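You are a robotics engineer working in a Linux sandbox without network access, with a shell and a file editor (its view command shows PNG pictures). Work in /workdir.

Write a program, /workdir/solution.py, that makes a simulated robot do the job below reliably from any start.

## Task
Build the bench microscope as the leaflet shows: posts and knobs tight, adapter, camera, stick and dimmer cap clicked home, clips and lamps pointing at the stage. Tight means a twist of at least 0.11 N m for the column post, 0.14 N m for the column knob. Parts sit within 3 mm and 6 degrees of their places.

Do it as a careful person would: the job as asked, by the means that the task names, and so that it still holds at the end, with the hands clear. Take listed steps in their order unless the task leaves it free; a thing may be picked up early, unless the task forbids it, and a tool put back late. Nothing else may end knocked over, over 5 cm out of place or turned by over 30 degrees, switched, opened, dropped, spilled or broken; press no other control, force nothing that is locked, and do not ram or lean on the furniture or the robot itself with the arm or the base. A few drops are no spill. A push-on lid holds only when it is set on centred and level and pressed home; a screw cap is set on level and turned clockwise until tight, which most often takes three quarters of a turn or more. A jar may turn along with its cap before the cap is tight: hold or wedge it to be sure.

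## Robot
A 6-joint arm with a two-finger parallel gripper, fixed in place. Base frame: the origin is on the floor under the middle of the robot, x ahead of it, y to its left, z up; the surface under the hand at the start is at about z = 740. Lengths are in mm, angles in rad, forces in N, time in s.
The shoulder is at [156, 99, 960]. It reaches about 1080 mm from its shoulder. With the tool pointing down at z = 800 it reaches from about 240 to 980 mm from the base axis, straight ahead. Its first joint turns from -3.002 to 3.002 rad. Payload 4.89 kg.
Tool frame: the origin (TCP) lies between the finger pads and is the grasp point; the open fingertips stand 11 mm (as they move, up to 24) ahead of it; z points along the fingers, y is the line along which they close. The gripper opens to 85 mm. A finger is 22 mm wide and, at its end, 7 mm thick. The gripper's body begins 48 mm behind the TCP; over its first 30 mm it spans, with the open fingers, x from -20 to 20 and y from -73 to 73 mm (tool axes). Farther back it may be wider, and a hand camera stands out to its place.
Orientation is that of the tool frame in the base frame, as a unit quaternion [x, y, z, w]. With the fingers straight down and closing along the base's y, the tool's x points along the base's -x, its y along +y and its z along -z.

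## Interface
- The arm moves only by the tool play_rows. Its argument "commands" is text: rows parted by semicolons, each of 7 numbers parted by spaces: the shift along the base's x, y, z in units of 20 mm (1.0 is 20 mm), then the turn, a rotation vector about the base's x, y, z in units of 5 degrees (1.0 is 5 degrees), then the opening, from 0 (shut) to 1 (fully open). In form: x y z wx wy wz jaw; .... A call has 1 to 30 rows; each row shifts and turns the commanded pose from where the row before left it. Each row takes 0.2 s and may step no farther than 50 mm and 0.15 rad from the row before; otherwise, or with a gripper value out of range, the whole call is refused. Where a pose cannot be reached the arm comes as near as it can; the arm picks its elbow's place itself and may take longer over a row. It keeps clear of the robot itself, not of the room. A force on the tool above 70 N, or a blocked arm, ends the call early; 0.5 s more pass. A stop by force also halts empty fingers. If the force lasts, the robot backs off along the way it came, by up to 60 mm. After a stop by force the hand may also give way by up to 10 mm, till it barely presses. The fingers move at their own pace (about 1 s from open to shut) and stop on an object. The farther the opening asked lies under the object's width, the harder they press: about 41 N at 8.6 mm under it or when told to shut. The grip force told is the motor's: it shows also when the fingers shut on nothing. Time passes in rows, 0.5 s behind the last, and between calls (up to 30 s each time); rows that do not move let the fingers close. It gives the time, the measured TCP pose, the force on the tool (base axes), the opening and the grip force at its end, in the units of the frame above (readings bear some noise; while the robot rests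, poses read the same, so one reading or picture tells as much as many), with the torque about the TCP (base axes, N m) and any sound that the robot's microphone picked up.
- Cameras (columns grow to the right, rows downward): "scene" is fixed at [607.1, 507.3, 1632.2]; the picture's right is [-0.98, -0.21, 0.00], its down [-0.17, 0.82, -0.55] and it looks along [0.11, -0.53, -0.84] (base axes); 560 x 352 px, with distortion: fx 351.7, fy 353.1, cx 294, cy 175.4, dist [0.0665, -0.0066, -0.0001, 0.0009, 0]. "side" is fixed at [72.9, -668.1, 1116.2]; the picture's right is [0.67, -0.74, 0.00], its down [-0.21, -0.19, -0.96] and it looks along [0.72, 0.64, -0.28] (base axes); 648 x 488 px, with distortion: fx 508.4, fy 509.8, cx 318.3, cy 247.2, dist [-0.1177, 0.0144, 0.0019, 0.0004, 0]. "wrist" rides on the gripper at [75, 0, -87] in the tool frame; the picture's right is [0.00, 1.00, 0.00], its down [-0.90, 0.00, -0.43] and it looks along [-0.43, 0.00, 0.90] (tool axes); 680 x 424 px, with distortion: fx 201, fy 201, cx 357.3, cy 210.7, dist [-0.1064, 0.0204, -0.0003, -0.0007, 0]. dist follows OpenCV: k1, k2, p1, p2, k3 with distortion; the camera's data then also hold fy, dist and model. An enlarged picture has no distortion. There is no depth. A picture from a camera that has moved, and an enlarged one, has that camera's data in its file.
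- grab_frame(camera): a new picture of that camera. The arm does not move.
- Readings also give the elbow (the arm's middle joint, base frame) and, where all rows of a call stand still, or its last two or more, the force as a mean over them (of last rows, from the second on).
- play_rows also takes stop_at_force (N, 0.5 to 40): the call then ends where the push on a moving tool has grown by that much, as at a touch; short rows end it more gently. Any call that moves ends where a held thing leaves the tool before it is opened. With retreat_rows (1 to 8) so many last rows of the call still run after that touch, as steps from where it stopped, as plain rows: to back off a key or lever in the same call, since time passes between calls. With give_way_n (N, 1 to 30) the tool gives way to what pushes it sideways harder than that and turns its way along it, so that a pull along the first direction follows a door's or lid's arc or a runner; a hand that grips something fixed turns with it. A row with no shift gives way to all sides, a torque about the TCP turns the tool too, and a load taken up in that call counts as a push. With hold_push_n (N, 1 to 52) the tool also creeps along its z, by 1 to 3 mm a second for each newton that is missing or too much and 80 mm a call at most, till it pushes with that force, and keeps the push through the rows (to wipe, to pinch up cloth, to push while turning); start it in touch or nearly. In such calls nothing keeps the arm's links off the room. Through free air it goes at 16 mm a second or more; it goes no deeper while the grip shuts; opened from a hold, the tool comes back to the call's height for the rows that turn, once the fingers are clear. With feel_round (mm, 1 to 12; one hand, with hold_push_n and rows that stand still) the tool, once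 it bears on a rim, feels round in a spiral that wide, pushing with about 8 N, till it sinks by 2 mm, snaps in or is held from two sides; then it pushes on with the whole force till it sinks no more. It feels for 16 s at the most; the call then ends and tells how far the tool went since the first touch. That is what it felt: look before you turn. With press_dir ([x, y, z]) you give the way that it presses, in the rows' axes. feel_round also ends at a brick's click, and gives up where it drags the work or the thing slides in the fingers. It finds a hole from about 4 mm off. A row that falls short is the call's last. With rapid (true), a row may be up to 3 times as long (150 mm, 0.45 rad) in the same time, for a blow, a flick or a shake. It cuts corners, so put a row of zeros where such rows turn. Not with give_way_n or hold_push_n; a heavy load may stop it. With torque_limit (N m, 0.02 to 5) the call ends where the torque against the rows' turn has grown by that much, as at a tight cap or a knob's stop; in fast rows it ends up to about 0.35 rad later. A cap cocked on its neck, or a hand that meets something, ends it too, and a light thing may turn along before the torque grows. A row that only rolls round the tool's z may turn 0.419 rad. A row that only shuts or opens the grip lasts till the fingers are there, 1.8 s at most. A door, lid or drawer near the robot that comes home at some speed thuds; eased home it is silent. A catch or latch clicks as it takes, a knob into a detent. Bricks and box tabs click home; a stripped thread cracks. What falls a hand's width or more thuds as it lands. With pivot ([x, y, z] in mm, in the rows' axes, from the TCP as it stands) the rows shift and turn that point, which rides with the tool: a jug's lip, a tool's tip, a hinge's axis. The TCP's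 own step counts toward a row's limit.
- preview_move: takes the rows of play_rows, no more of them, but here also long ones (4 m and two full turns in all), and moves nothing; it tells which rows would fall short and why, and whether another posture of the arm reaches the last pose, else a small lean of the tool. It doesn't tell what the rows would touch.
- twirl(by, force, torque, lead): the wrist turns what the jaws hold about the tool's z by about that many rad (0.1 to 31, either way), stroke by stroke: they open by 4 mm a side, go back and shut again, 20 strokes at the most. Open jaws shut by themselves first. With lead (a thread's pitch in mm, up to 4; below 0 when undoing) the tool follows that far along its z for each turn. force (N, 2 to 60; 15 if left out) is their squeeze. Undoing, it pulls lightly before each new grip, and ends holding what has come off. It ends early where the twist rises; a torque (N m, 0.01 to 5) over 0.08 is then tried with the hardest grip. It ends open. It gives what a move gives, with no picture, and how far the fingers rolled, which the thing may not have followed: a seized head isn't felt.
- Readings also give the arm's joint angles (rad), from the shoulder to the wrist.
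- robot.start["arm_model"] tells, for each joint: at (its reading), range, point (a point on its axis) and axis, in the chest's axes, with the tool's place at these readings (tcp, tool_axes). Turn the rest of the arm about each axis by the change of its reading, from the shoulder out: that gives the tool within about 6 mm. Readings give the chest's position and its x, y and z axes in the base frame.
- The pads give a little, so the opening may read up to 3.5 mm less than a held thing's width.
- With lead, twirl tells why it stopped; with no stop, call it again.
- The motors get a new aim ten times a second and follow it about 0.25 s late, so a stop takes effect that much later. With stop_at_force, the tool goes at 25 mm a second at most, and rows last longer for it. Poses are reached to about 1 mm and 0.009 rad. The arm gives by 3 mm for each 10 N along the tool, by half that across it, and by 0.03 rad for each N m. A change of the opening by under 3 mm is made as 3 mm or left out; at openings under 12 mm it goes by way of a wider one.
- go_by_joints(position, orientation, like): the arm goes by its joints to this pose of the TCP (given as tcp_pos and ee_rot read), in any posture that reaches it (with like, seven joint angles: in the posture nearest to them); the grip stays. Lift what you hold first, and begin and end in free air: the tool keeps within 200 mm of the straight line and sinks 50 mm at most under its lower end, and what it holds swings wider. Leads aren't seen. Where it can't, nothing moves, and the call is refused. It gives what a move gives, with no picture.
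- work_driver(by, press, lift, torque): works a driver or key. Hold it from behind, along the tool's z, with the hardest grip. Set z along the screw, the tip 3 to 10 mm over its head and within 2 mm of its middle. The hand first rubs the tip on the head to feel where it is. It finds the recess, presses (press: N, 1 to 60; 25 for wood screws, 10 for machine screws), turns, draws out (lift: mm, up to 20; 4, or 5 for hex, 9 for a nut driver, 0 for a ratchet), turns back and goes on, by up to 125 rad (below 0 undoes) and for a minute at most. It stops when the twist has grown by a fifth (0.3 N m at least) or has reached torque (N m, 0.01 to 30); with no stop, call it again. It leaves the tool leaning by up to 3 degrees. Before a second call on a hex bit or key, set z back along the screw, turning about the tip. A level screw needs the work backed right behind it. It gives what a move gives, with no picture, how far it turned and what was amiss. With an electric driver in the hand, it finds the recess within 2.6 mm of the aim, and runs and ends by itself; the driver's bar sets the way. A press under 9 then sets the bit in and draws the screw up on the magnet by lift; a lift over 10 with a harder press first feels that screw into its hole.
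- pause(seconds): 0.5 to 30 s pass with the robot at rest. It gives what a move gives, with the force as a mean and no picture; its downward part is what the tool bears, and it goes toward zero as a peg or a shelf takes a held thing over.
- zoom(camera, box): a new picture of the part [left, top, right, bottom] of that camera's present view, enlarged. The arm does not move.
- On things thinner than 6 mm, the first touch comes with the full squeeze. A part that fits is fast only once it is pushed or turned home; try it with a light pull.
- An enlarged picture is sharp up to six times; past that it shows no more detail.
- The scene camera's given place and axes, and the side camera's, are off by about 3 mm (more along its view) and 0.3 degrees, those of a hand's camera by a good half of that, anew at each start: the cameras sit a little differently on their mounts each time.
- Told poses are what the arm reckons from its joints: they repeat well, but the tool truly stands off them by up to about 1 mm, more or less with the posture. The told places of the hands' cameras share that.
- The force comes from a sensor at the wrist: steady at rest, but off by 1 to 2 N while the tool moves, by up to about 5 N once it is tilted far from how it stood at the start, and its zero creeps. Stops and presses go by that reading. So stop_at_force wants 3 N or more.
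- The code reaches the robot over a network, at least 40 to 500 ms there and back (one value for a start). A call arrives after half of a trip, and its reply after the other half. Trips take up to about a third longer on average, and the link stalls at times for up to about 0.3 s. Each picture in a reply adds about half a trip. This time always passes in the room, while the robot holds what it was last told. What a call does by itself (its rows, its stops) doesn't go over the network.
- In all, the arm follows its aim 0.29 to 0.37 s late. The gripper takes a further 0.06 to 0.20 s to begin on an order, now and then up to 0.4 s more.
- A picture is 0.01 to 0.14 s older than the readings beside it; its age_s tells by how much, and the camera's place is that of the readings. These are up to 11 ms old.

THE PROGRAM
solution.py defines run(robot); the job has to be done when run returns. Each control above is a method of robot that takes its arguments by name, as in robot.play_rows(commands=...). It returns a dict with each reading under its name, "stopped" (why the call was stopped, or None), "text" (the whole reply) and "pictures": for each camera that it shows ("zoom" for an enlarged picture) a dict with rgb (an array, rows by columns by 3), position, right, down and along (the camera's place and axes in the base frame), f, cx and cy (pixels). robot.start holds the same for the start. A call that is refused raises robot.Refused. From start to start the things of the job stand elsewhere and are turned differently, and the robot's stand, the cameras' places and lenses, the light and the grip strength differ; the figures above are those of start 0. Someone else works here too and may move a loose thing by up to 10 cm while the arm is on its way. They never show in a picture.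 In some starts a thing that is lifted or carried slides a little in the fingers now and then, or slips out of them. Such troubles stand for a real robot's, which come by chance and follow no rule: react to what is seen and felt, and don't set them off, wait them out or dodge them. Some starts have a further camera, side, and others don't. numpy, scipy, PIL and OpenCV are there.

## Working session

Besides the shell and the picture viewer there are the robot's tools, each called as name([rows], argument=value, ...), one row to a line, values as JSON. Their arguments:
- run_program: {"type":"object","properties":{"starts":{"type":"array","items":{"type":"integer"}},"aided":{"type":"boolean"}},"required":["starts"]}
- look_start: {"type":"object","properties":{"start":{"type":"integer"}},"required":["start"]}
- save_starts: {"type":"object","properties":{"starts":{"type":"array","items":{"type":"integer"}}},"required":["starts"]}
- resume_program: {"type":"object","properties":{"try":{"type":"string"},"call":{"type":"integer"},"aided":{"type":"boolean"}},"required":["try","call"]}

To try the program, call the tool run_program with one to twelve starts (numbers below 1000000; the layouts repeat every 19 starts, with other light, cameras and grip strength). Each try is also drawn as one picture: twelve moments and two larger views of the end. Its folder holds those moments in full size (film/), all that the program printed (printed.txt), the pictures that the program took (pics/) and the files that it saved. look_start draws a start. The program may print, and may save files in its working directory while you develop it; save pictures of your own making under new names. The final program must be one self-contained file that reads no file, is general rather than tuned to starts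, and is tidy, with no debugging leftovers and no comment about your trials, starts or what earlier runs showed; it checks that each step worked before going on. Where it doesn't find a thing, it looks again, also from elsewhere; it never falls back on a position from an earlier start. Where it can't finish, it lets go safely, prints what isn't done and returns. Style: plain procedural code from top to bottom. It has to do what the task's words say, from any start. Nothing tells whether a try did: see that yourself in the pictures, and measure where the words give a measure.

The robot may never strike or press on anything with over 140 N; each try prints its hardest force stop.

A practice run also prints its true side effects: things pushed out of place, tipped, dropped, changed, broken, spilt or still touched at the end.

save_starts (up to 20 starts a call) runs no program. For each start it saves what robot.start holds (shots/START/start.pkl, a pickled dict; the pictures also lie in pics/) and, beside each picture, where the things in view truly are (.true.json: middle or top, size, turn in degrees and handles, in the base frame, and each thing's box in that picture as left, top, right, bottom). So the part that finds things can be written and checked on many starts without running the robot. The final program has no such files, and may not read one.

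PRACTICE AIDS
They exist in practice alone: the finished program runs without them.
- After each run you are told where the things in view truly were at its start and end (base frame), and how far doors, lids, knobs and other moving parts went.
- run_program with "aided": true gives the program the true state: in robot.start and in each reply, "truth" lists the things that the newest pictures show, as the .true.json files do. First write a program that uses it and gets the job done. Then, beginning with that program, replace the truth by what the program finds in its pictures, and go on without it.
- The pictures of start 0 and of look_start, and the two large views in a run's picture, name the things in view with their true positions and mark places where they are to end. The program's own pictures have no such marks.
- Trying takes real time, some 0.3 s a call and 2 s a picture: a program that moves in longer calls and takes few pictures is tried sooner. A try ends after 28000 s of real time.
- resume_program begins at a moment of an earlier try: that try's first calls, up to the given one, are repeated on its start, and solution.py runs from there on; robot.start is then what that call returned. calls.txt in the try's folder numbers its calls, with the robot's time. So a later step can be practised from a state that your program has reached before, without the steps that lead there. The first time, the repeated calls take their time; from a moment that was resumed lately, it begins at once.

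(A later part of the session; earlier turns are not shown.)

```bash
cd /workdir/dev; cat 10_head.py 60_grasp.py; cat slips.py lib.py
```

```text
"""Builds the bench microscope of the leaflet.

Every part is described as a set of convex solids. The same description serves to find the
part in the wrist camera's pictures and to plan grasps that touch nothing else.
Lengths are in mm, forces in N. Poses are 4x4 matrices in the robot's base frame.
"""
import functools
import math

import cv2
import numpy as np
from scipy.spatial import ConvexHull
from scipy.spatial.transform import Rotation

X, Y, Z = np.eye(3)
DOWN = np.diag([-1.0, 1.0, -1.0])


class Record:
    """A bundle of named values."""

    def __init__(self, **values):
        vars(self).update(values)


# ---------------------------------------------------------------- geometry

def vec(*values):
    return np.array(values, float)


def unit(v):
    return v / np.maximum(np.linalg.norm(v, axis=-1, keepdims=True), 1e-12)


def turn(axis, degrees):
    return Rotation.from_rotvec(np.multiply.outer(np.radians(degrees), axis)).as_matrix()


def pose(place=(0, 0, 0), rotation=np.eye(3)):
    place, rotation = np.asarray(place, float), np.asarray(rotation, float)
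    result = np.zeros(np.broadcast_shapes(place.shape[:-1], rotation.shape[:-2]) + (4, 4))
    result[..., :3, :3], result[..., :3, 3], result[..., 3, 3] = rotation, place, 1
    return result


def inverse(T):
    back = np.swapaxes(T[..., :3, :3], -1, -2)
    return pose(-(back @ T[..., :3, 3:])[..., 0], back)


def apply(T, points):
    if np.ndim(points) == 1:
        return T[..., :3, :3] @ points + T[..., :3, 3]
    return points @ np.swapaxes(T[..., :3, :3], -1, -2) + T[..., None, :3, 3]


def shifted(T, offset):
    return pose(T[..., :3, 3] + offset, T[..., :3, :3])


def angle_between(a, b):
    return np.degrees(np.arccos(np.clip(np.sum(unit(a) * unit(b), -1), -1, 1)))


def rotation_onto(a, b):
    """The smallest rotation that takes direction a to direction b."""
    axis = np.cross(a, b)
    if np.linalg.norm(axis) < 1e-9:
        axis = np.cross(a, X if abs(unit(a)[0]) < 0.9 else Y)
    return turn(unit(axis), angle_between(a, b))


def heading(v):
    return np.degrees(np.arctan2(v[..., 1], v[..., 0]))


def wrapped(degrees, period=360):
    return (degrees + period / 2) % period - period / 2


def directions(count):
    """Directions spread evenly over the sphere."""
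    k = np.arange(count) + 0.5
    z = 1 - 2 * k / count
    around = k * math.pi * (3 - math.sqrt(5))
    return np.stack([np.sqrt(1 - z * z) * np.cos(around), np.sqrt(1 - z * z) * np.sin(around), z], 1)


# ---------------------------------------------------------------- planning grasps

FAIR_GRASP = 14


def holds_of(kind):
    """Each way in which the hand can stand to one of the part's grips; a plumb one is from straight above the upright part."""
    holds = []
    for number, grip in enumerate(kind.grips):
        for side, closing in enumerate(grip.axes):
            for lean in np.arange(0, 360, 7.5 if kind.radius < 30 and kind.period else 15):
                along = turn(closing, lean) @ (X if closing[2] ** 2 == 1 else unit(closing[2] * closing - Z))
                holds.append(Record(grip=grip, lean=lean, plumb=along[2] < -0.9999, key=(number, lean, side if kind.period else 0),
                                    pose=pose(grip.touch.mean(0), np.stack([np.cross(closing, along), closing, along], 1))))
    return holds


def pad_gap(x, z):
    """How far points are outside the outline of a finger whose tip is at z = 0."""
    return np.maximum(np.maximum(np.abs(x) - 11, z), 0.7 * (np.abs(x) - 8 + z))


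def pinches(kind, hold):
    """Offsets of the hand within a hold at which the pads bear on the part, and how poor each grip is."""
    if hold.key not in kind.pinches:
        back, width = inverse(hold.pose), hold.grip.width
        touch, body = apply(back, hold.grip.touch[::1 + 2 * (len(hold.grip.touch) > 300)]), apply(back, kind.points)
        reach, first, last = touch[:, 0].max() + 9, touch[:, 2].min(), touch[:, 2].max()
        xs = np.arange(-9, 10) * max(1.25, reach / 9)
        zs = np.arange(first + 3, min(last + 14, first + 60), max(1.25, (last - first) / 30))
        x, z = (values.reshape(-1, 1) for values in np.meshgrid(xs, zs))
        depth = -pad_gap(touch[:, 0] - x, touch[:, 2] - z)
        bears = (depth > 1) & (z - touch[:, 2] < 36)
        share = bears / np.maximum(bears.sum(1, keepdims=True), 1)
        centre = share @ touch
        extent = np.sqrt(np.maximum(share @ np.sum(touch ** 2, 1) - np.sum(centre ** 2, 1), 0))
        proud = body[np.abs(body[:, 1]) > width / 2 + 0.7]
        proud = spread(proud, min(len(proud), 400))
        gap = np.min(pad_gap(proud[:, 0] - x, proud[:, 2] - z), axis=1, initial=20)
        to_palm = np.min(np.where(np.abs(body[::6, 0] - x) < 22, body[::6, 2] - z + fingertip(width) + 47, 99), axis=1)
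        cost = (6 / (extent + 1) + 9 / (np.maximum(depth.max(1), 0) + 1) + 2 / np.maximum(gap, 1) + hold.grip.risk
                + np.linalg.norm(apply(back, kind.weight) - centre, axis=1) / 50
                + np.abs(centre[:, 0] - x[:, 0]) / 12 + np.maximum(z[:, 0] - centre[:, 2] - 15, 0) / 6)
        good = (bears.sum(1) >= 4) & (gap > 1) & (to_palm > 6)
        kind.pinches[hold.key] = np.hstack([x, 0 * x, z - fingertip(width)])[good], cost[good]
    return kind.pinches[hold.key]


def awkwardness(job, tools, lift=70):
    """What it costs to have the tool at these poses; infinite where it leans too far or cannot reach them from a height."""
    tilt, slant = angle_between(tools[..., :3, 2], -Z), np.degrees(np.arcsin(np.abs(tools[..., 2, 1]).clip(0, 1)))
    cost = np.full(tilt.shape, np.inf)
    likely = (tilt < 62) & (slant < 33) & (tools[..., 2, :3] @ vec(96, 0, -83) > 0)
    if likely.any():
        joints, reached = joints_for(job.arm, tools[likely])
        reached &= joints_for(job.arm, shifted(tools[likely], lift * Z))[1]
        cost[likely] = np.where(reached, (tilt[likely] / 45) ** 2 + (slant[likely] / 18) ** 2 + 0.12 * np.abs(joints[:, 5]), np.inf)
    failures = sum((np.linalg.norm(tools[..., :3, 3] - failed[:3, 3], axis=-1) < 35)
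                   & (np.sum(tools[..., :3, :3] * failed[:3, :3], (-1, -2)) > 2.85) for failed in job.failures)
    blocked = sum((np.linalg.norm(tools[..., :3, 3] - apply(failed, 20 * Z), axis=-1) < 12)
                  & (np.abs(tools[..., :3, 1] @ failed[:3, 1]) > 0.9) for failed in job.failures)
    return cost + 3.0 * failures ** 2 + 1.5 * blocked ** 2


def blindness(job, kind, hold):
    """What it costs that a held part would hide its own foot from the wrist camera."""
    foot = spread(kind.points[kind.points[:, 2] < 2 * kind.middle[2] * 0.35], 40)
    eye = apply(hold.pose, job.mount[:3, 3] - 15 * Z)
    return 2.5 * max(1 - np.mean(~hidden(kind.solids, foot, eye)) / 0.25, 0)


def fit_hand(job, layers, kind, place, grasp, width, twirls=False):
    """The cost and the opening at which the hand can come down round a part, or leave it without catching it; else None."""
    tools = place @ grasp @ pose(rotation=turn(Z, np.arange(0, 360, 30 if twirls else 360)))
    above, fits = apply(inverse(place), 1e6 * Z), []
    if not joints_for(job.arm, tools[0])[1] or headroom(job, layers, link_points(job, tools[0]))[-1] < 0:
        return None
    for gap, penalty in ((5, 0), (3, 0.7), (9, 0.5), (18, 1))[:1 if twirls else 4]:
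        opening = min(round(width + 2 * gap), 85)
        cost = crowding(job, layers, apply(tools, np.vstack([hand_points(opening), hand_points(round(width))]))).max()
        if cost < np.inf and not hidden(kind.solids, apply(grasp, hand_points(opening)), above, 1).any():
            grazes = hidden(kind.solids, apply(grasp, hand_points(opening)), above, min(gap - 1, 4)).any()
            fits.append((cost + penalty + 3 * grazes, opening))
            if not grazes:
                break
    return min(fits, default=None)


def swivel_angles(job, tool, yaw):
    """Steps by which the hand turns through an angle about the vertical, the way round that the wrist allows."""
    if abs(joints_for(job.arm, tool)[0][5] - math.radians(yaw)) > job.arm.ranges[5, 1]:
        yaw -= math.copysign(360, yaw)
    return np.linspace(0, yaw, math.ceil(abs(yaw) / 6) + 1)


def swivel_cost(job, layers, place, target, grasp, width):
    """What it costs to turn a part where it stands; infinite if the hand would brush something on the way."""
    angles = swivel_angles(job, place @ grasp, wrapped(heading(target[:3, 0]) - heading(place[:3, 0])))
    return crowding(job, layers, apply(place @ pose(rotation=turn(Z, angles)) @ grasp, hand_points(round(width)))).max()


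def crowding_table(job, layers, places, costs, grasps, width, spent):
    """What it costs, at each of a part's places, to have the hand at each of some grasps that differ by shifts.

    spent is what each grasp has cost so far; places that cannot compete are left at infinity.
    """
    table, hand = np.full((len(places), len(grasps)), np.inf), hand_points(round(width + 6), True)
    for k in np.argsort(costs)[:70]:
        if costs[k] + spent.min() >= np.min(table + spent) + 1:
            break
        points, origins = hand @ (places[k] @ grasps[0])[:3, :3].T, apply(places[k], grasps[:, :3, 3])
        lowest = points[np.argsort(points[:, 2])[:12]]
        live = np.flatnonzero(np.isfinite(spent) & (headroom(job, layers, origins[:, None] + lowest)[:, 0] > 0.8))
        live = live[np.argsort(spent[live])[:150]]
        if len(live) and headroom(job, layers, link_points(job, places[k] @ grasps[live[0]]))[-1] > 0:
            table[k, live] = costs[k] + crowding(job, layers, origins[live, None] + points)
    return table


def plan_move(job, thing, places, targets, step=None, in_place=False):
    """The best grasp with which to take a part from one of some places to one of some targets, or None."""
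    kind, layers = thing.kind, room(job, thing)
    holds = [hold for hold in holds_of(kind) if hold.plumb or not in_place]
    frames, costs = np.array([hold.pose for hold in holds]), np.full((2, 1, len(holds)), np.inf).tolist()
    usable, lifts = np.arange(len(holds)), (70, 70 + (step.mouth if step else 0))
    for end in sorted((0, 1), key=lambda end: len((places, targets)[end].poses)):
        choice, costs[end] = (places, targets)[end], np.full((len((places, targets)[end].poses), len(holds)), np.inf)
        costs[end][:, usable] = choice.costs[:, None] + awkwardness(job, choice.poses[:, None] @ frames[usable], lifts[end])
        usable = np.flatnonzero(np.isfinite(costs[end]).any(0))
    screws = bool(step and step.twist)
    costs[0] += [3 * (screws and not hold.plumb) for hold in holds]
    if step and step.swivels:
        costs[0][:, usable] += [blindness(job, kind, holds[k]) for k in usable]
    bounds, best, tried = costs[0].min(0) + costs[1].min(0), None, set()
    for k in np.argsort(bounds):
        hold, limit = holds[k], best.cost if best else np.inf
        if bounds[k] + 2 >= limit or len(tried) > (60 if best else 400):
            break
        offsets, pinching = pinches(kind, hold)
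        grasps, twirls = hold.pose @ pose(offsets), screws and hold.plumb
        spent, tables = np.where(twirls & (np.abs(offsets[:, 0]) > 0.1), np.inf, pinching), []
        for choice, cost in zip((places, targets), costs):
            if np.any(spent + (bounds[k] if not tables else cost[:, k].min()) < limit):
                tried.add(k)
                tables.append(crowding_table(job, layers, choice.poses, cost[:, k], grasps, hold.grip.width, spent))
                spent = spent + tables[-1].min(0)
        for _ in range(12 * (len(tables) == 2)):
            totals = pinching + tables[0].min(0) + tables[1].min(0)
            i = np.argmin(totals)
            if totals[i] >= limit:
                break
            a, b = tables[0][:, i].argmin(), tables[1][:, i].argmin()
            taking = fit_hand(job, layers, kind, places.poses[a], grasps[i], hold.grip.width)
            leaving = taking and fit_hand(job, layers, kind, targets.poses[b], grasps[i], hold.grip.width, twirls)
            turning = in_place and swivel_cost(job, layers, places.poses[a], targets.poses[b], grasps[i], hold.grip.width)
            if not leaving or turning == np.inf:
                tables[bool(taking)][b if taking else a, i] = np.inf
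                continue
            total = pinching[i] + costs[0][a, k] + costs[1][b, k] + taking[0] + leaving[0] + turning
            if total < limit:
                best = Record(cost=total, place=places.poses[a], target=targets.poses[b], grasp=grasps[i], hold=hold,
                              opening=taking[1], release=leaving[1], onward=50)
            break
    return best


def plan_detour(job, step, thing):
    """A move to a free spot, if possible to one from which the part is easy to take into its place; or None."""
    kind, here, lying = thing.kind, choice_of(levelled(thing.kind, thing.pose)), -thing.pose[2, :3]
    asides = [(down, plan_move(job, thing, here, spun(kind, waiting_poses(job, thing, 2, [down])))) for down in waiting_downs(kind)]
    asides = [(down, plan) for down, plan in asides if plan]
    if not asides:
        return plan_move(job, thing, here, spun(kind, waiting_poses(job, thing, 2, [lying])))
    spots, plans = waiting_poses(job, thing, 7, [down for down, _ in asides]), []
    for _ in range(8):
        onward = plan_move(job, thing, spots, goal_poses(job, step), step)
        if onward is None:
            break
        plan = plan_move(job, thing, here, spun(kind, choice_of(onward.place)))
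        if plan:
            plan.onward = onward.cost
            plans.append(plan)
            if plan.cost < max(FAIR_GRASP, onward.cost):
                break
        alike = (spots.poses[:, :3, 2] @ onward.place[:3, 2] > 0.9) & (spots.poses[:, 2, :3] @ onward.place[2, :3] > 0.9)
        spots.costs = np.where(alike, np.inf, spots.costs)
    if plans:
        return min(plans, key=lambda plan: plan.cost + plan.onward)
    return min(asides, key=lambda aside: aside[1].cost + 8 * (aside[0] @ lying > 0.9))[1]


def levelled(kind, place):
    """A part's pose; a round one is turned about its axis until its y is level."""
    axis = place[:3, 2]
    if kind.period:
        return place
    level = unit(np.cross(axis, Z)) if abs(axis[2]) < 0.995 else unit(np.cross(axis, X))
    return pose(place[:3, 3], np.stack([np.cross(level, axis), level, axis], 1))


def choice_of(poses, costs=0.0):
    """Poses to choose from, each at a cost."""
    poses = np.reshape(poses, (-1, 4, 4))
    return Record(poses=poses, costs=np.zeros(len(poses)) + costs)


def spun(kind, choice):
    """A choice of poses, widened by every turn of a round part about its axis."""
    spins = pose(rotation=turn(Z, np.arange(0, 360, 360 if kind.period else 15)))
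    return choice_of(choice.poses[:, None] @ spins, np.repeat(choice.costs, len(spins)))


def goal_poses(job, step):
    """The poses at which a part may go into its place; one that swivels can be turned later."""
    kind = step.kind
    yaws = np.arange(0, 360, 15 if step.swivels else kind.period or 15)
    poses = goal_of(job, step) @ pose(rotation=turn(Z, yaws))
    if kind.reversible:
        poses, yaws = np.vstack([poses, poses @ pose(2 * kind.middle, turn(X, 180))]), np.tile(yaws, 2)
    return choice_of(poses, 3.0 * step.swivels * (yaws > 0))


def waiting_downs(kind):
    """The directions of a part that may point down while it waits to be taken anew: a side or a broad foot."""
    stands = np.ptp(kind.corners[kind.corners[:, 2] < 0.1, :2], axis=0).min() > 0.32 * kind.weight[2]
    return [down for down in kind.rests if abs(down[2]) < 0.5][:2] + [-Z] * int(stands)


def waiting_poses(job, thing, count=2, downs=None):
    """Poses of a part on some free spots, with one of the directions down."""
    kind = thing.kind
    rotations = np.array([levelled(kind, pose(rotation=rotation))[:3, :3]
                          for down in downs or waiting_downs(kind) for rotation in resting(kind, down, 20)])
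    places = -(rotations @ kind.middle) * (1, 1, 0) - np.outer((kind.corners @ rotations[:, 2].T).min(0), Z)
    spots = free_spots(job, room(job, thing), count, kind.radius)
    costs = spots[:, 3:] + angle_between(rotations[:, :, 2], Z) / 60
    return choice_of(pose(spots[:, None, :3] + places, rotations), costs.ravel())


import glob,re,sys
out=[]
for d in sorted(glob.glob('/workdir/runs/02[0123]_start*')+glob.glob('/workdir/runs/03[5-9]_start*')+glob.glob('/workdir/runs/04*_start*')):
    try: L=open(d+'/log.txt').read().split('\n')
    except OSError: continue
    for i,l in enumerate(L):
        m=re.search(r'== STEP (\d+) (.*?) cpu',l)
        if m: step,name=int(m.group(1)),m.group(2)
        m=re.search(r'plan \S+ cost \S+ w(\d+) lean (\d+) open \S+ tilt (\S+) at \[(.*?)\] to (.*)',l)
        if m: plan=m.groups()
        if ' picked ' in l: first=True
        m=re.search(r'c(\d+) p(\d+) grip SLIP w (\S+) (.*?) \[(.*?)\] \[(.*?)\]',l)
        if m and first:
            first=False; nxt=''
            for k in L[i+1:]:
                if ' sink ' in k or 'PRINT' in k or 'inspect' in k: nxt=re.sub(r' F .*','',' '.join(k.split()[3:]))[:48]; break
            sl=[float(x) for x in m.group(5).split()]; sw=[float(x) for x in m.group(6).split()]
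            out.append((d.split('/')[-1],step,name,int(m.group(1)),int(m.group(2)),plan[0],sl,sw,nxt))
if __name__=='__main__':
    for o in sorted(out,key=lambda o:o[2]): print(o[0].replace('_start',':'),o[2].split()[-1],'p%d w%s'%o[4:6],'x%.0f z%.0f sw%.0f'%(o[6][0],o[6][2],o[7][1]),o[8].replace('inspect ',''))
import pickle,sys,time,glob,os
for _f in sorted(glob.glob('/workdir/dev/[0-9][0-9]_*.py')): exec(compile(open(_f).read(),_f,'exec'))
import mont; DBG=0
def show(T): return '%s tilt %.1f yaw %.1f'%(T[:3,3].round(1),angle_between(T[:3,2],Z),heading(T[:3,0]))
KINDS=catalogue()
def mkjob():
    return Record(kinds=KINDS,mount_error=np.eye(4),random=np.random.default_rng(0),things=[],slabs=[],mirages=[],failures=[],step=None,steps=[],room=None,held=None,holders=None,arm=read_arm(pickle.load(open('/workdir/shots/0/start.pkl','rb'))),colours=np.ones((len(STUFFS),32768),np.float32))
def lv(job,path):
    c=pickle.load(open(path,'rb')); job.tool=pose(c['tcp'],c['R']); job.width=c['w']; v=view_of(job,c); v.name=path; return v
def draw(v,things,centre=None,half=150,scale=2,gamma=0.7):
    im=cv2.resize(v.image[:,:,::-1],None,fx=scale,fy=scale,interpolation=cv2.INTER_CUBIC); im=(255*(im/255.)**gamma).astype(np.uint8)
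    for t in things:
        uv=(project(v,apply(t.pose,outline(t.kind,apply(inverse(t.pose),v.pose[:3,3]),500)[:,:3]))[0]+0.5)*scale-0.5
        for a in uv:
            if abs(a).max()<5000: cv2.circle(im,(int(a[0]*16),int(a[1]*16)),9,(255,0,255),-1,cv2.LINE_AA,4)
    if centre is not None:
        c=(project(v,centre)[0]*scale).clip(-500,3000).astype(int)
        im=cv2.copyMakeBorder(im,1000,3000,1000,3000,0)[c[1]+1000-half:c[1]+1000+half,c[0]+1000-half:c[0]+1000+half].copy()
    return im
NAMES={'small monitor':'monitor','mount adapter':'adapter'}
def layout(i,which='lr'):
    job=mkjob(); job.base,job.mount_error=pickle.load(open('/workdir/dev/cal.pkl','rb'))[i]
    job.truth=pickle.load(open(f'/workdir/data/{i}/truth.pkl','rb'))[1]
    job.views=[lv(job,f'/workdir/data/{i}/{c}{k}.pkl') for k in range(8) for c in which]
    P=grid(job.base[:3,3]+vec(15,0,-18),140,330,8); P=P[np.abs(P[:,1]-job.base[1,3])>100]; px=[]
    for v in job.views:
        uv=project(v,P[in_sight(v,P,[])])[0].astype(int); px.append(v.image[uv[:,1],uv[:,0]])
    job.mat=np.median(np.vstack(px),0); job.colours=colour_table(job.mat); job.base=Record(kind=KINDS['base'],pose=job.base); job.things=[job.base]; job.slabs=[Record(kind=KINDS['mat'],pose=job.base.pose@pose((15,0,-18))),job.base]; job.table=job.base.pose[2,3]-26; job.map_middle=job.base.pose[:2,3]
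    return job
def versus(job,f):
    ts=[t for t in job.truth if NAMES.get(t['name'],t['name'])==f.kind.name]
    if not ts: return None
    c=apply(f.pose,f.kind.middle); t=min(ts,key=lambda t:np.linalg.norm(c-t['centre']))
    tl=angle_between(f.pose[:3,2],Z)
    return np.linalg.norm(c-t['centre']),abs(tl-t['tilt']) if f.kind.name!='spacer tube' else min(abs(tl-t['tilt']),abs(180-tl-t['tilt']))
def gt(i): return [Record(kind=KINDS[n],pose=T) for n,T in pickle.load(open(f'/workdir/data/{i}/gt.pkl','rb'))]
def crops(job,t,n=4,half=110,scale=1.6,things=None):
    c=apply(t.pose,t.kind.middle); vs=[v for v in job.views if in_picture(v,project(v,c)[0],10)]
    vs=sorted(vs,key=lambda v:-project(v,c)[1])[:n]
    ims=[draw(v,things or [t],c,half,half/t.kind.radius/project(v,c)[1]*0.8) for v in vs]
    return ims+[np.zeros((2*half,2*half,3),np.uint8)]*(n-len(ims))
import rp
def runview(job,d,R,k):
    r=R[k][2]; p=dict(r['pictures']['zoom']); p['rgb']=cv2.imread(sorted(glob.glob(d+'/pics/*_zoom.png'),key=lambda f:int(f.split('/')[-1].split('_')[0]))[sum(x[0]=='zoom' for x in R[1:k])])[:,:,::-1].copy()
    j=k
    while R[j][0]=='zoom': j-=1
    r=R[j][2]; job.tool=pose(r['tcp_pos'],Rotation.from_quat(r['ee_rot']).as_matrix()); job.width=r['gripper_width']; v=view_of(job,p); v.k=k; return v
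def fromrun(run,n=1):
    d,R=rp.load(run); job=mkjob(); s=pickle.load(open(f'{d}/stock{n}.pkl','rb')); job.mount_error=s['mount']; job.d,job.R=d,R
    job.slabs=[Record(kind=KINDS['mat'],pose=s['slabs'][0]),Record(kind=KINDS['base'],pose=s['slabs'][1])]; job.base=job.slabs[1]
    job.table=job.base.pose[2,3]-26; job.map_middle=job.base.pose[:2,3]; job.floor=s['floor'].astype(np.float32); job.steps=leaflet(KINDS)
    job.zooms=[k for k in range(1,len(R)) if R[k][0]=='zoom']
    job.views=[runview(job,d,R,k) for k in job.zooms[s['pics']-s.get('views',24):s['pics']]]
    job.found=[Record(kind=KINDS[a],pose=T,belief=b) for a,T,b in s['things'][1:] if a in KINDS]; job.things=[job.base]
    around = apply(job.base.pose, grid(-BASE_OVER_MAT * Z, 130, 300, 8))
    pixels = [view.image[tuple(project(view, around[in_sight(view, around, job.things)])[0].astype(int).T[::-1])] for view in job.views]
    if pixels: job.mat=np.median(np.vstack(pixels), 0); job.colours = colour_table(job.mat)
    else: job.colours=pickle.load(open(sorted(glob.glob(d+'/state*.pkl'))[0],'rb'))['colours'].astype(np.float32)
    job.lens=R[0]['pictures']['wrist']; job.mount=inverse(pose(R[0]['tcp_pos'],Rotation.from_quat(R[0]['ee_rot']).as_matrix()))@camera_pose(job.lens); job.width=85
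    job.kit=refine(job, job.kinds['cleaning kit'], shifted(job.slabs[0].pose,-8*Z), job.views, [], (8, 5, 3, 2), vec(8, 8, 0.01, 0.01, 0.01, 1)); job.kit.belief=1; job.fixtures=[job.base,job.kit]
    job.rel=lambda T:'(%.1f %.1f %.1f t%.1f y%.0f)'%(*(T[:3,3]-job.base.pose[:3,3]),angle_between(T[:3,2],Z),heading(T[:3,0]))
    return job
def heightpic(job,h,things=()):
    im=cv2.applyColorMap(((h-job.table).clip(0,100)/100)**0.6*255*1.0 if 0 else (((h-job.table).clip(0,100)/100)**0.6*255).astype(np.uint8),cv2.COLORMAP_TURBO)
    for t in things: im.reshape(-1,3)[map_cells(job,apply(t.pose,t.kind.points))]=255
    return im[::-1,::-1].copy()
def atstep(run,k):
    """job as at the beginning of step k, with helper job.pic(n)"""
    d,R=rp.load(run); job=mkjob(); s=pickle.load(open('%s/state%02d.pkl'%(d,k),'rb')); job.d,job.R=d,R
    job.things=[Record(kind=KINDS[n],pose=T,belief=b) for n,T,b in s['things']]; job.base=job.things[0]
    job.slabs=[Record(kind=KINDS['mat'],pose=s['slabs'][0]),job.base]; job.mount_error=s['mount']; job.floor=s['floor'].astype(np.float32); job.colours=s['colours'].astype(np.float32)
    job.table=job.base.pose[2,3]-26; job.map_middle=job.base.pose[:2,3]; job.steps=leaflet(KINDS); job.step=job.steps[k]
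    job.kit=next((t for t in job.things if t.kind.name=='cleaning kit'),None); job.fixtures=[job.base,job.kit]; job.holders=s.get('holders',np.zeros((0,3)))
    for st,p in zip(job.steps,s['parts']):
        if p is not None: st.part,st.done,st.fast=job.things[p],True,True
    job.zooms=[j for j in range(1,len(R)) if R[j][0]=='zoom']; job.pic=lambda n: runview(job,d,R,job.zooms[n-1])
    job.lens=R[0]['pictures']['wrist']; job.mount=inverse(pose(R[0]['tcp_pos'],Rotation.from_quat(R[0]['ee_rot']).as_matrix()))@camera_pose(job.lens); job.width=85
    job.rel=lambda T:'(%.1f %.1f %.1f t%.1f y%.0f)'%(*(T[:3,3]-job.base.pose[:3,3]),angle_between(T[:3,2],Z),heading(T[:3,0]))
    return job
```

```bash
cd /workdir/dev; cat tail.py; cat 30_parts.py | sed -n 1,202p
```

```text
# ======== development harness ========
import os, pickle, time, traceback, resource, glob
_T0 = time.time()
_LOG = open('log.txt', 'w'); _S = Record(t=0, job=None, n=0, pics=0)
_print = print
def L(*a): _print('%4.0f c%d p%d' % (_S.t, _S.n, _S.pics), *a, file=_LOG, flush=True)
class _Abort(BaseException): pass
class _Skip(BaseException): pass
_LIM = dict(zip(('real', 'mishaps'), map(float, open('/workdir/dev/limits.txt').read().split())))
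def print(*a):
    L('PRINT', *a); _print(*a); _S.mishaps = getattr(_S, 'mishaps', 0) + ('trying again' in str(a))
    if _S.mishaps > _LIM['mishaps']: _S.mishaps = 0; raise _Skip()
def rel(T):
    b = getattr(_S.job, 'base', None); p = T[:3, 3] - (b.pose[:3, 3] if b else 0)
    return '(%.1f %.1f %.1f t%.0f y%.0f)' % (*p, angle_between(T[:3, 2], Z), heading(T[:3, 0]))
class _Proxy:
    def __init__(s, robot): s.robot = robot; s.start = robot.start; s.Refused = robot.Refused; s.f = open('replies.pkl', 'wb'); pickle.dump({k: v for k, v in robot.start.items()}, s.f)
    def __getattr__(s, name):
        def call(**kw):
            if _S.n > 1 and time.time() - _S.t0 > _LIM['real']: raise _Abort('out of real time')
            if _S.n == 1: _S.t0 = time.time()
            r = getattr(s.robot, name)(**kw); _S.t = r.get('t', _S.t); _S.n += 1; _S.pics += name == 'zoom'
            c = dict(r); c['pictures'] = {k: {a: b for a, b in v.items() if a != 'rgb'} for k, v in r.get('pictures', {}).items()}
            pickle.dump((name, kw, c), s.f); s.f.flush()
            if name != 'zoom' and (r['stopped'] or name == 'twirl' or 'hold_push_n' in kw or r.get('heard')):
                L('   ', name, {k: v for k, v in kw.items() if k not in ('commands', 'press_dir')}, (np.array(r['tcp_pos']) - _S.job.base.pose[:3, 3]).round(1) if hasattr(_S.job, 'base') else r['tcp_pos'], 'F', r['ft_force'], 'w', r['gripper_width'], (r['stopped'] or '')[:90].replace('the force on the tool changed by as much as was asked', 'TOUCH')[:60], [r[k] for k in ('heard', 'fingers rolled', 'the tool went since the first touch') if k in r])
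            return r
        return call
def _wrap(name, before=None, after=None):
    f = globals()[name]
    def g(*a, **k):
        x = before(*a, **k) if before else None; t = time.process_time()
        r = f(*a, **k)
        if after: after(r, x, time.process_time() - t, *a, **k)
        return r
    globals()[name] = g
def _save(job):
    _S.k = getattr(_S, 'k', 0) + 1
    pickle.dump(dict(things=[(t.kind.name, t.pose, getattr(t, 'belief', 0)) for t in job.things], slabs=[t.pose for t in job.slabs], mount=job.mount_error, floor=job.floor.astype(np.float16), pics=_S.pics, views=len(job.views)), open('stock%d.pkl' % _S.k, 'wb'))
_fits = []
_wrap('begin', after=lambda r, *a: setattr(_S, 'job', r))
_wrap('refine', after=lambda r, *a, **k: _fits.append(r) or _fits.__delitem__(slice(0, -8)))
_wrap('find_base', after=lambda r, x, c, job, *a: L('base', r.pose[:3, 3].round(1), '%.2f' % r.belief))
_wrap('calibrate', after=lambda r, x, c, job, *a: L('cal', ['%.2f' % f.edges for f in _fits[-4:]], job.base.pose[:3, 3].round(1), job.mount_error[:3, 3].round(1)))
_wrap('take_stock', after=lambda r, x, c, job, *a: (_save(job), L('STOCK cpu %.0f' % c, ' '.join('%s:%.2f' % (t.kind.name.split()[-1], t.belief) for t in job.things[2:]), 'MISSING', [n for n, k in list(job.kinds.items())[3:] if sum(t.kind is k for t in job.things) < k.count])))
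def _state(job, step):
    k = job.steps.index(step)
    pickle.dump(dict(k=k, call=_S.n, things=[(t.kind.name, t.pose, getattr(t, 'belief', 0)) for t in job.things], slabs=[t.pose for t in job.slabs], mount=job.mount_error, floor=job.floor.astype(np.float16), colours=job.colours.astype(np.float16), holders=job.holders,
                     parts=[job.things.index(s.part) if s.done else None for s in job.steps]), open('state%02d.pkl' % (k + 20 * step.done + 20 * os.path.exists('state18.pkl')), 'wb'))
    L('== STEP', k + 20 * step.done + 20 * os.path.exists('state18.pkl') * step.done, step.kind.name, 'cpu %.0f real %.0f mem %d' % (time.process_time(), time.time() - _T0, resource.getrusage(0).ru_maxrss / 1024))
_complete = complete
def complete(job, step):
    _state(job, step); _S.mishaps = 0
    try: return _complete(job, step)
    except _Skip: L('SKIPPED'); let_go(job); return False
_wrap('inspect', before=lambda job, t, *a: t.pose, after=lambda r, x, c, job, t, *a: L('inspect' if t.kind is job.step.kind else 'support', r, '%.2f' % t.belief, rel(t.pose), 'moved %.1f' % np.linalg.norm(middle_of(t) - apply(x, t.kind.middle)), 'misfit %.1f %.1f %.1f %.1f' % misfit(job, job.step, t.pose) if misfit(job, job.step, t.pose)[0] < 15 and t.kind is job.step.kind else ''))
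_wrap('plan_move', after=lambda r, x, c, *a, **k: L('plan %.1fs' % c, r and 'cost %.1f w%d lean %d open %d/%d tilt %.0f/%.0f at %s to %s' % (r.cost, r.hold.grip.width, r.hold.lean, r.opening, r.release, angle_between((r.place @ r.grasp)[:3, 2], -Z), angle_between((r.target @ r.grasp)[:3, 2], -Z), r.grasp[:3, 3].round(1), rel(r.target))))
_wrap('pick', after=lambda r, x, c, job, t, plan: L('picked w %.1f last look q%.2f s%.2f' % (job.width, _fits[-1].quality, _fits[-1].shown), (_fits[-1].pose - plan.place)[:3, 3].round(1), 'err', (t.grip - inverse(plan.grasp))[:3, 3].round(1)))
_wrap('check_grip', before=lambda job: job.held.grip, after=lambda r, x, c, job: L('grip', 'SLIP' if r else 'ok', 'w %.1f' % job.width, ' '.join('%.2f' % f.quality for f in _fits[-5:]), (apply(job.held.grip, job.held.kind.middle) - apply(x, job.held.kind.middle)).round(1), np.degrees(Rotation.from_matrix(job.held.grip[:3, :3] @ x[:3, :3].T).as_rotvec()).round(1)))
_wrap('sighted', after=lambda r, x, c, job, step, target: L('sighted e%.2f s%.2f' % (_fits[-1].edges, _fits[-1].shown), (r - target)[:3, 3].round(1)))
_wrap('sink', after=lambda r, x, c, job, step, tool: L('sink', r, 'off', (job.tool - tool)[:3, 3].round(1), 'F', job.force))
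_wrap('press_home', after=lambda r, x, c, job, step, t: L('pressed', step.fast))
_run = run
def _resume(robot):
    d, k, last = open('/workdir/dev/resume.txt').read().split(); d = '/workdir/runs/' + d
    s = pickle.load(open('%s/state%02d.pkl' % (d, int(k)), 'rb')); now = robot.start
    robot.start = pickle.load(open(d + '/replies.pkl', 'rb')); robot.f.seek(0); robot.f.truncate(); pickle.dump(robot.start, robot.f); job = begin(robot); robot.start = now
    job.things = [Record(kind=job.kinds[n], pose=T, belief=b) for n, T, b in s['things']]; job.base = job.things[0]
    job.slabs = [Record(kind=job.kinds['mat'], pose=s['slabs'][0]), job.base]; job.mount_error = s['mount']; job.floor = s['floor'].astype(np.float32); job.colours = s['colours'].astype(np.float32)
    job.table = job.base.pose[2, 3] - BASE_OVER_TABLE; job.map_middle = job.base.pose[:2, 3]; job.views = [0]; job.fixtures = job.things[:2]; job.holders = s['holders']
    for step, p in zip(job.steps, s['parts']):
        if p is not None: step.part, step.done, step.fast = job.things[p], True, True
    note(job, robot.pause(seconds=0.5)); job.aim = job.tool; job.jaw = min(job.width, 85); _save(job)
    for step in job.steps[int(k):int(last) + 1]:
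        if not complete(job, step): L('FAILED'); break
    let_go(job); print([step.kind.name for step in job.steps if not step.done])
def run(robot):
    try: (_resume if robot.start.get('t', 0) > 1 else _run)(_Proxy(robot))
    except _Abort as x: L('ABORT', x); _print('test cut short:', x)
    except Exception: L(traceback.format_exc()); _print(traceback.format_exc()[-600:])
    L('END cpu %.0f' % time.process_time())
# ---------------------------------------------------------------- the parts

# Colours as multiples of the mat's colour: a pixel may be any of a stuff's tints, lit within its range.
COLOURS = {
    'mat': ([(1, 1, 1)], 0.5, 1.3),
    'table': ([(1.18, 1, 0.83)], 0.7, 1.7),
    'black': ([(1.03, 1, 1.06), (1.1, 1, 0.94)], 0.05, 0.78),
    'metal': ([(1.08, 1, 1.03), (1.14, 1, 0.9), (1, 1, 1)], 0.5, 2.6),
    'grey': ([(1.04, 1, 1.045)], 0.55, 1.55),
    'cream': ([(1.1, 1, 0.94)], 0.7, 2.1),
    'orange': ([(1.82, 1, 0.49)], 0.5, 1.5),
    'red': ([(3.9, 1, 0.88), (3, 1, 0.88)], 0.17, 0.8),
    'green': ([(0.52, 1, 0.64)], 0.55, 1.7),
    'gold': ([(1.27, 1, 0.4), (1.45, 1, 0.5)], 0.5, 1.9),
    'blue': ([(0.53, 1, 1.93)], 0.28, 1.2),
    'sky': ([(0.63, 1, 1.48)], 0.7, 1.55),
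    'screen': ([(0.8, 1, 1.28), (1.03, 1, 1.04)], 0.2, 0.6),
    'any': ([], 0, 0),
}
STUFFS = list(COLOURS)

TABLE_GUESS, BASE_OVER_MAT, BASE_OVER_TABLE = 740, 18, 26
STAGE, SHAFT = vec(-18, 0, 0), vec(-71.4, -62.1, 0)
STUDS = [vec(68, side * 30, 0) for side in (-1, 1)]
CLIP_HOLES = [vec(-18, side * 52, 0) for side in (-1, 1)]
LAMP_HOLES = [vec(30, side * 74, 0) for side in (-1, 1)]
ARM_RING, ARM_SLOT = vec(-86, 0, 0), vec(-24.6, 59.1, 20)


def barrel(diameter, low, high, at=(0, 0, 0), lean=np.eye(3), risk=0):
    """Where a round part can be pinched, from any side."""
    return Record(width=diameter, axes=turn(Z, np.arange(0, 360, 15)) @ Y @ lean.T, rolls=lean[:, 2], risk=risk,
                  touch=np.outer(np.arange(low + 0.5, high), lean[:, 2]) + at)


def flats(axis, width, corner, *sides, risk=0):
    """Where a part can be pinched along one axis: on a rectangle halfway between its faces, or on a line that it may roll about."""
    touch = np.array([corner], float)
    for side in map(np.array, sides):
        count = math.ceil(np.linalg.norm(side) / len(sides))
        touch = (touch[:, None] + np.outer((np.arange(count) + 0.5) / count, side)).reshape(-1, 3)
    return Record(width=width, axes=np.array([axis, -axis]), touch=touch, rolls=unit(side) * (len(sides) == 1), risk=risk)


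def ends(length, across, risk=3):
    """Where a round part can be pinched from end to end; across is the diameter of the smaller face."""
    return flats(Z, length, (-0.35 * across, -0.35 * across, length / 2), 0.7 * across * X, 0.7 * across * Y, risk=risk)


def kind_of(solids, key, period=360, grips=(), weight=None, rests=(), count=1, perch=0, reversible=False, holder=None):
    """A kind of thing, upright along its z.

    key is the index of its most telling solid and period the turn about z after which it looks
    the same (0 if it is round). weight is its centre of mass; rests are the directions, besides
    its -z, that may point down when it lies about. perch is the height of a stand that it may be on,
    and holder the peg or socket that may be left on the mat where it has stood.
    """
    kind = shape(solids)
    kind.key, kind.period, kind.grips = solids[key], period, grips
    kind.weight = kind.middle if weight is None else vec(*weight)
    kind.rests = unit(np.array([-Z, *rests], float))
    kind.count, kind.perches, kind.reversible = count, sorted({0, perch}), reversible
    kind.holder, kind.sights, kind.pinches = holder and shape([holder]), {}, {}
    return kind


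def base_plate():
    solids = [block('cream', (-94, 94), (-89, 89), (-12, 0)), lathe('metal', [(6, 0), (6, 9), (4, 10)], SHAFT)]
    solids += [lathe('metal', [(6, 0), (6, 10.5), (3, 12)], at) for at in STUDS]
    solids += [disc('black', 6.5, at) for at in CLIP_HOLES] + [disc('black', 12.5, at) for at in LAMP_HOLES]
    for end, way in ((-64, 1), (28.2, -1)):
        solids.append(block('black', (end, end + 3.5 * way), (-34.1, 34.1), (0, 2)))
        solids += [block('black', (end, end + 22 * way), (30.7 * side, 34.1 * side), (0, 2)) for side in (-1, 1)]
    return kind_of(solids, 0, perch=14)


def lens_arm():
    solids = [block('cream', (-62.5, -16), (-16, 16), (0, 20)), block('cream', (-17, 17), (-46, 46), (0, 20)),
              rod('cream', 58, 0, 20, ARM_RING), block('cream', (-32, -16), (15, 75.7), (0, 20)),
              block('black', (-31.6, -17.6), (43.1, 75.1), (20, 34)),
              block('any', (-29, -20.2), (45.7, 72.5), (33.9, 34.1)), disc('any', 44.6, ARM_RING + 20 * Z)]
    solids += [disc('any', 16.8, (0, side * 30, 20)) for side in (-1, 1)]
    return kind_of(solids, 0, 360, [flats(Y, 32, (-58, 0, 0), 24 * X, 20 * Z), flats(X, 34, (0, -46, 0), 28 * Y, 20 * Z)],
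                   (-29, 9, 10))


def side_lamp():
    lean = turn(Y, 110)
    solids = [lathe('black', [(10, -11.5), (16, -7.5), (16, 17)], 62 * Z, lean), rod('metal', 8, 28, 62),
              lathe('metal', [(18, 11), (18, 27.4), (8, 29.5)]), lathe('metal', [(10, 0), (12, 2), (12, 11)]),
              disc('any', 13, 62 * Z + 17 * lean[:, 2], lean)]
    grips = [barrel(16, -7.5, 16.5, 62 * Z, lean, risk=1), barrel(18, 11, 27, risk=1.5), barrel(8, 31, 52, risk=1.5),
             flats(Z, 72, (-6, -2, 36), 4 * X, 4 * Y, risk=4)]
    return kind_of(solids, 0, 360, grips, (1, 0, 34), [Y, -Y], count=2, perch=3)


def stage_clip():
    solids = [lathe('black', [(13, 19.2), (13, 30), (11, 31)]), block('metal', (-4, 35.5), (-4, 4), (18.4, 19.2)),
              rod('metal', 10, 10, 18.4), lathe('metal', [(4, 0), (6, 1), (6, 10)])]
    rests = [(0.07, 1, 0), (0.07, -1, 0), (0.48, 0, -0.88), (0.37, 0, 0.93), Z, (-1, 0, -0.18),
             (0.06, 0.9, 0.4), (0.06, -0.9, 0.4), (0.2, 0.9, -0.35), (0.2, -0.9, -0.35)]
    grips = [barrel(13, 19.2, 30), barrel(10, 10, 18), barrel(6, 1, 10),
             ends(31, 5.5, 0), flats(Z, 0.8, (8, -4, 18.8), 27 * X, 8 * Y, risk=5)]
    return kind_of(solids, 0, 360, grips, (3, 0, 19), rests, count=2, perch=4)


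def small_monitor():
    solids = [block('cream', (-5.7, 6), (-40, 40), (21.3, 77.3), 1), block('screen', (-6, -5), (-39, 39), (22.3, 76.8)),
              block('any', (-4, 4), (-13, 13), (0, 21.3))]
    solids += [disc('metal', 4.5, (-6, y, 27.8), turn(Y, 90)) for y in (-17, -5.7, 5.7, 17)]
    grips = [flats(X, 12, (0, -40, 21.3), 80 * Y, 56 * Z), flats(Y, 80, (-5, 0, 21.3), 10 * X, 56 * Z, risk=2),
             flats(Z, 77.3, (-4, -13, 38.65), 8 * X, 26 * Y, risk=2)]
    return kind_of(solids, 1, 360, grips, (0, 0, 48), [Y, -Y, X, -X], holder=block('grey', (-7, 7), (-16, 16), (0, 14)))


def cleaning_kit():
    """Caps, brush, bottles, blower and box, as they stand on the table beside the mat."""
    near, far = 402, 474
    return kind_of([rod('any', 25, 0, 23, (-130, near + 1, 0)), rod('any', 28, 0, 14, (-66, near, 0)),
                    lathe('any', [(22, 0), (25, 88), (16, 99)], (0, near, 0)),
                    lathe('any', [(38, 0), (38, 70), (16, 102)], (-140, far, 0)),
                    lathe('any', [(26, 0), (44, 32), (50, 52), (44, 72), (5, 121)], (-66, far - 2, 0)),
                    lathe('any', [(32, 0), (32, 68), (26, 83)], (10, far, 0)),
                    block('any', (56, 97), (far - 13, far + 13), (0, 58))], 0)


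def rack(width, length, bore, holes):
    return kind_of([block('grey', (-width / 2, width / 2), (-length / 2, length / 2), (0, 14))]
                   + [disc('black', bore, (0, y, 14)) for y in holes], 0)


def catalogue():
    kinds = {
        'mat': kind_of([block('mat', (-155, 155), (-350, 350), (-0.5, 0), 12)], 0, 180),
        'cleaning kit': cleaning_kit(),
        'base': base_plate(),
        'lens arm': lens_arm(),
        'stage plate': kind_of([block('sky', (-42, 42), (-30, 30), (0, 7.4), 3)], 0, 180,
                               [flats(Y, 60, (-39, 0, 0), 78 * X, 7.4 * Z)], perch=8, reversible=True),
        'camera': kind_of([block('red', (-25, 25), (-25, 25), (8.2, 35.2), 3.5), rod('any', 34, 0, 8.2),
                           block('any', (-4.85, 4.85), (-8.6, 8.6), (35.2, 41.7))], 0, 180,
                          [flats(Y, 50, (-21, 0, 8.2), 42 * X, 27 * Z), flats(X, 50, (0, -21, 8.2), 42 * Y, 27 * Z)],
                          rests=[X, Y, (0.3, 0, 0.95), (0, 0.37, 0.93), (0.75, 0, -0.66), (0, 0.75, -0.66),
                                 (0.35, 0, -0.94), (0, 0.35, -0.94)]),
        'monitor': small_monitor(),
        'ring light': kind_of([rod('black', 58, 20, 32), rod('black', 44, 0, 20), rod('gold', 58.2, 23.7, 28.7),
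                               disc('any', 33.2, 32 * Z), disc('any', 33.2, 0 * Z)], 0, 0,
                              [barrel(58, 20, 32), barrel(44, 0, 20), ends(32, 44)], (0, 0, 20),
                              [Z, X, (0.94, 0, -0.33), (0.22, 0, -0.98)]),
        'zoom lens': kind_of([lathe('black', [(42, 46.4), (42, 74.3), (39, 75.8)]), lathe('black', [(28, 0), (32, 2), (32, 46.4)]),
                              lathe('black', [(23, 75.8), (23, 83), (20.4, 84.3)]), disc('any', 16, 84.3 * Z)], 0, 0,
                             [barrel(42, 47, 74), barrel(32, 2, 46)], (0, 0, 45), [(0.99, 0, -0.12), Z]),
        'spacer tube': kind_of([rod('black', 26, 0, 74), disc('any', 17, 74 * Z), disc('any', 17, 0 * Z)], 0, 0,
                               [barrel(26, 0, 74), ends(74, 26)], rests=[X], count=2, reversible=True,
                               holder=rod('grey', 16, 0, 10)),
        'adapter': kind_of([rod('gold', 34.2, 0, 15), lathe('gold', [(23, 15), (23, 20.8), (20, 22.3)]),
                            disc('any', 16, 22.3 * Z), disc('any', 23.6, 0 * Z)], 0, 0,
                           [barrel(34, 0, 15), barrel(23, 15, 21), ends(22.3, 20)], rests=[X, Z]),
        'dimmer cap': kind_of([lathe('orange', [(22, 0), (22, 15.3), (20, 16.3)]), disc('any', 6.6, 0 * Z)], 0, 0,
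                              [barrel(22, 0, 15), ends(16.3, 20)], rests=[X, Z]),
        'column knob': kind_of([lathe('blue', [(28, 12), (28, 22.2), (25, 23.7)]), rod('blue', 20, 0, 12),
                                disc('any', 7, 0 * Z)], 0, 0, [barrel(28, 12, 22), barrel(20, 0, 12), ends(23.7, 20)], (0, 0, 14),
                               [X, Z, (0.95, 0, -0.31)], count=2),
        'stick': kind_of([block('green', (-4, 4), (-8.5, 8.5), (10, 36), 2.5), block('metal', (-2.25, 2.25), (-6, 6), (0, 10))],
                         0, 180, [flats(X, 8, (0, -6, 15), 12 * Y, 21 * Z), flats(Y, 17, (-2, 0, 15), 4 * X, 21 * Z), ends(36, 6)],
                         rests=[X, Y], holder=block('grey', (-4.5, 4.5), (-8.5, 8.5), (0, 8))),
        'lamp rack': rack(30, 100, 12.5, (-30, 30)),
        'clip rack': rack(30, 80, 6.5, (-20, 25)),
        'side lamp': side_lamp(),
        'column post': kind_of([lathe('metal', [(16, 0), (16, 91.5), (13, 93)]), lathe('metal', [(6, 93), (6, 103.5), (3, 105)])],
                               0, 0, [barrel(16, 0, 91)], (0, 0, 47), [X], count=2, holder=rod('grey', 6, 0, 12)),
        'stage clip': stage_clip(),
        'peg': kind_of([rod('grey', 16, 0, 10)], 0, 0, count=2),
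        'stand': kind_of([block('grey', (-32, 32), (-22, 22), (0, 8))], 0, 180),
    }
    for name, kind in kinds.items():
        kind.name = name
    return kinds


@functools.lru_cache(64)
def gripper(width):
    """The hand at an opening, in the tool's frame: pads, fingers, links, body and camera."""
    inner, tip = width / 2, fingertip(width)
    solids = []
    for side in (-1, 1):
        pad = [(x, side * y, z) for x, z in ((11, tip - 37.5), (11, tip - 3), (8, tip)) for y in (inner, inner + 7.3)]
        back = [(8, side * y, z) for y, z in ((inner + 7, tip - 38), (inner + 14, tip - 38), (inner + 14, tip - 11),
                                              (inner + 10, tip - 6.5), (inner + 7, tip - 6.5))]
        link = [(x, side * y, z) for x, y, z in ((14, inner + 1, tip - 42), (12, inner + 15, tip - 37), (9, inner + 32, tip - 49),
                                                 (17, 55 + 0.22 * width, -70), (19.5, 45, -92), (19.5, 7, -75))]
        solids += [solid('black', np.array(part + [(-x, y, z) for x, y, z in part])) for part in (pad, back, link)]
    palm = [(sx * x, sy * y, z) for x, y, z in ((12, 18, -47), (19, 38, -72), (20, 42, -100)) for sx in (-1, 1) for sy in (-1, 1)]
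    return solids + [solid('black', np.array(palm, float)), lathe('black', [(80, -96), (90, -200)], sides=8),
                     block('black', (-56, -30), (-16, 16), (-124, -83)), block('black', (37, 96), (-16, 16), (-127, -83))]


def fingertip(width):
    """How far the fingertips stand ahead of the tool's origin."""
    return math.sqrt(57.5 ** 2 - (width / 2 - 5.7) ** 2) - 33
```

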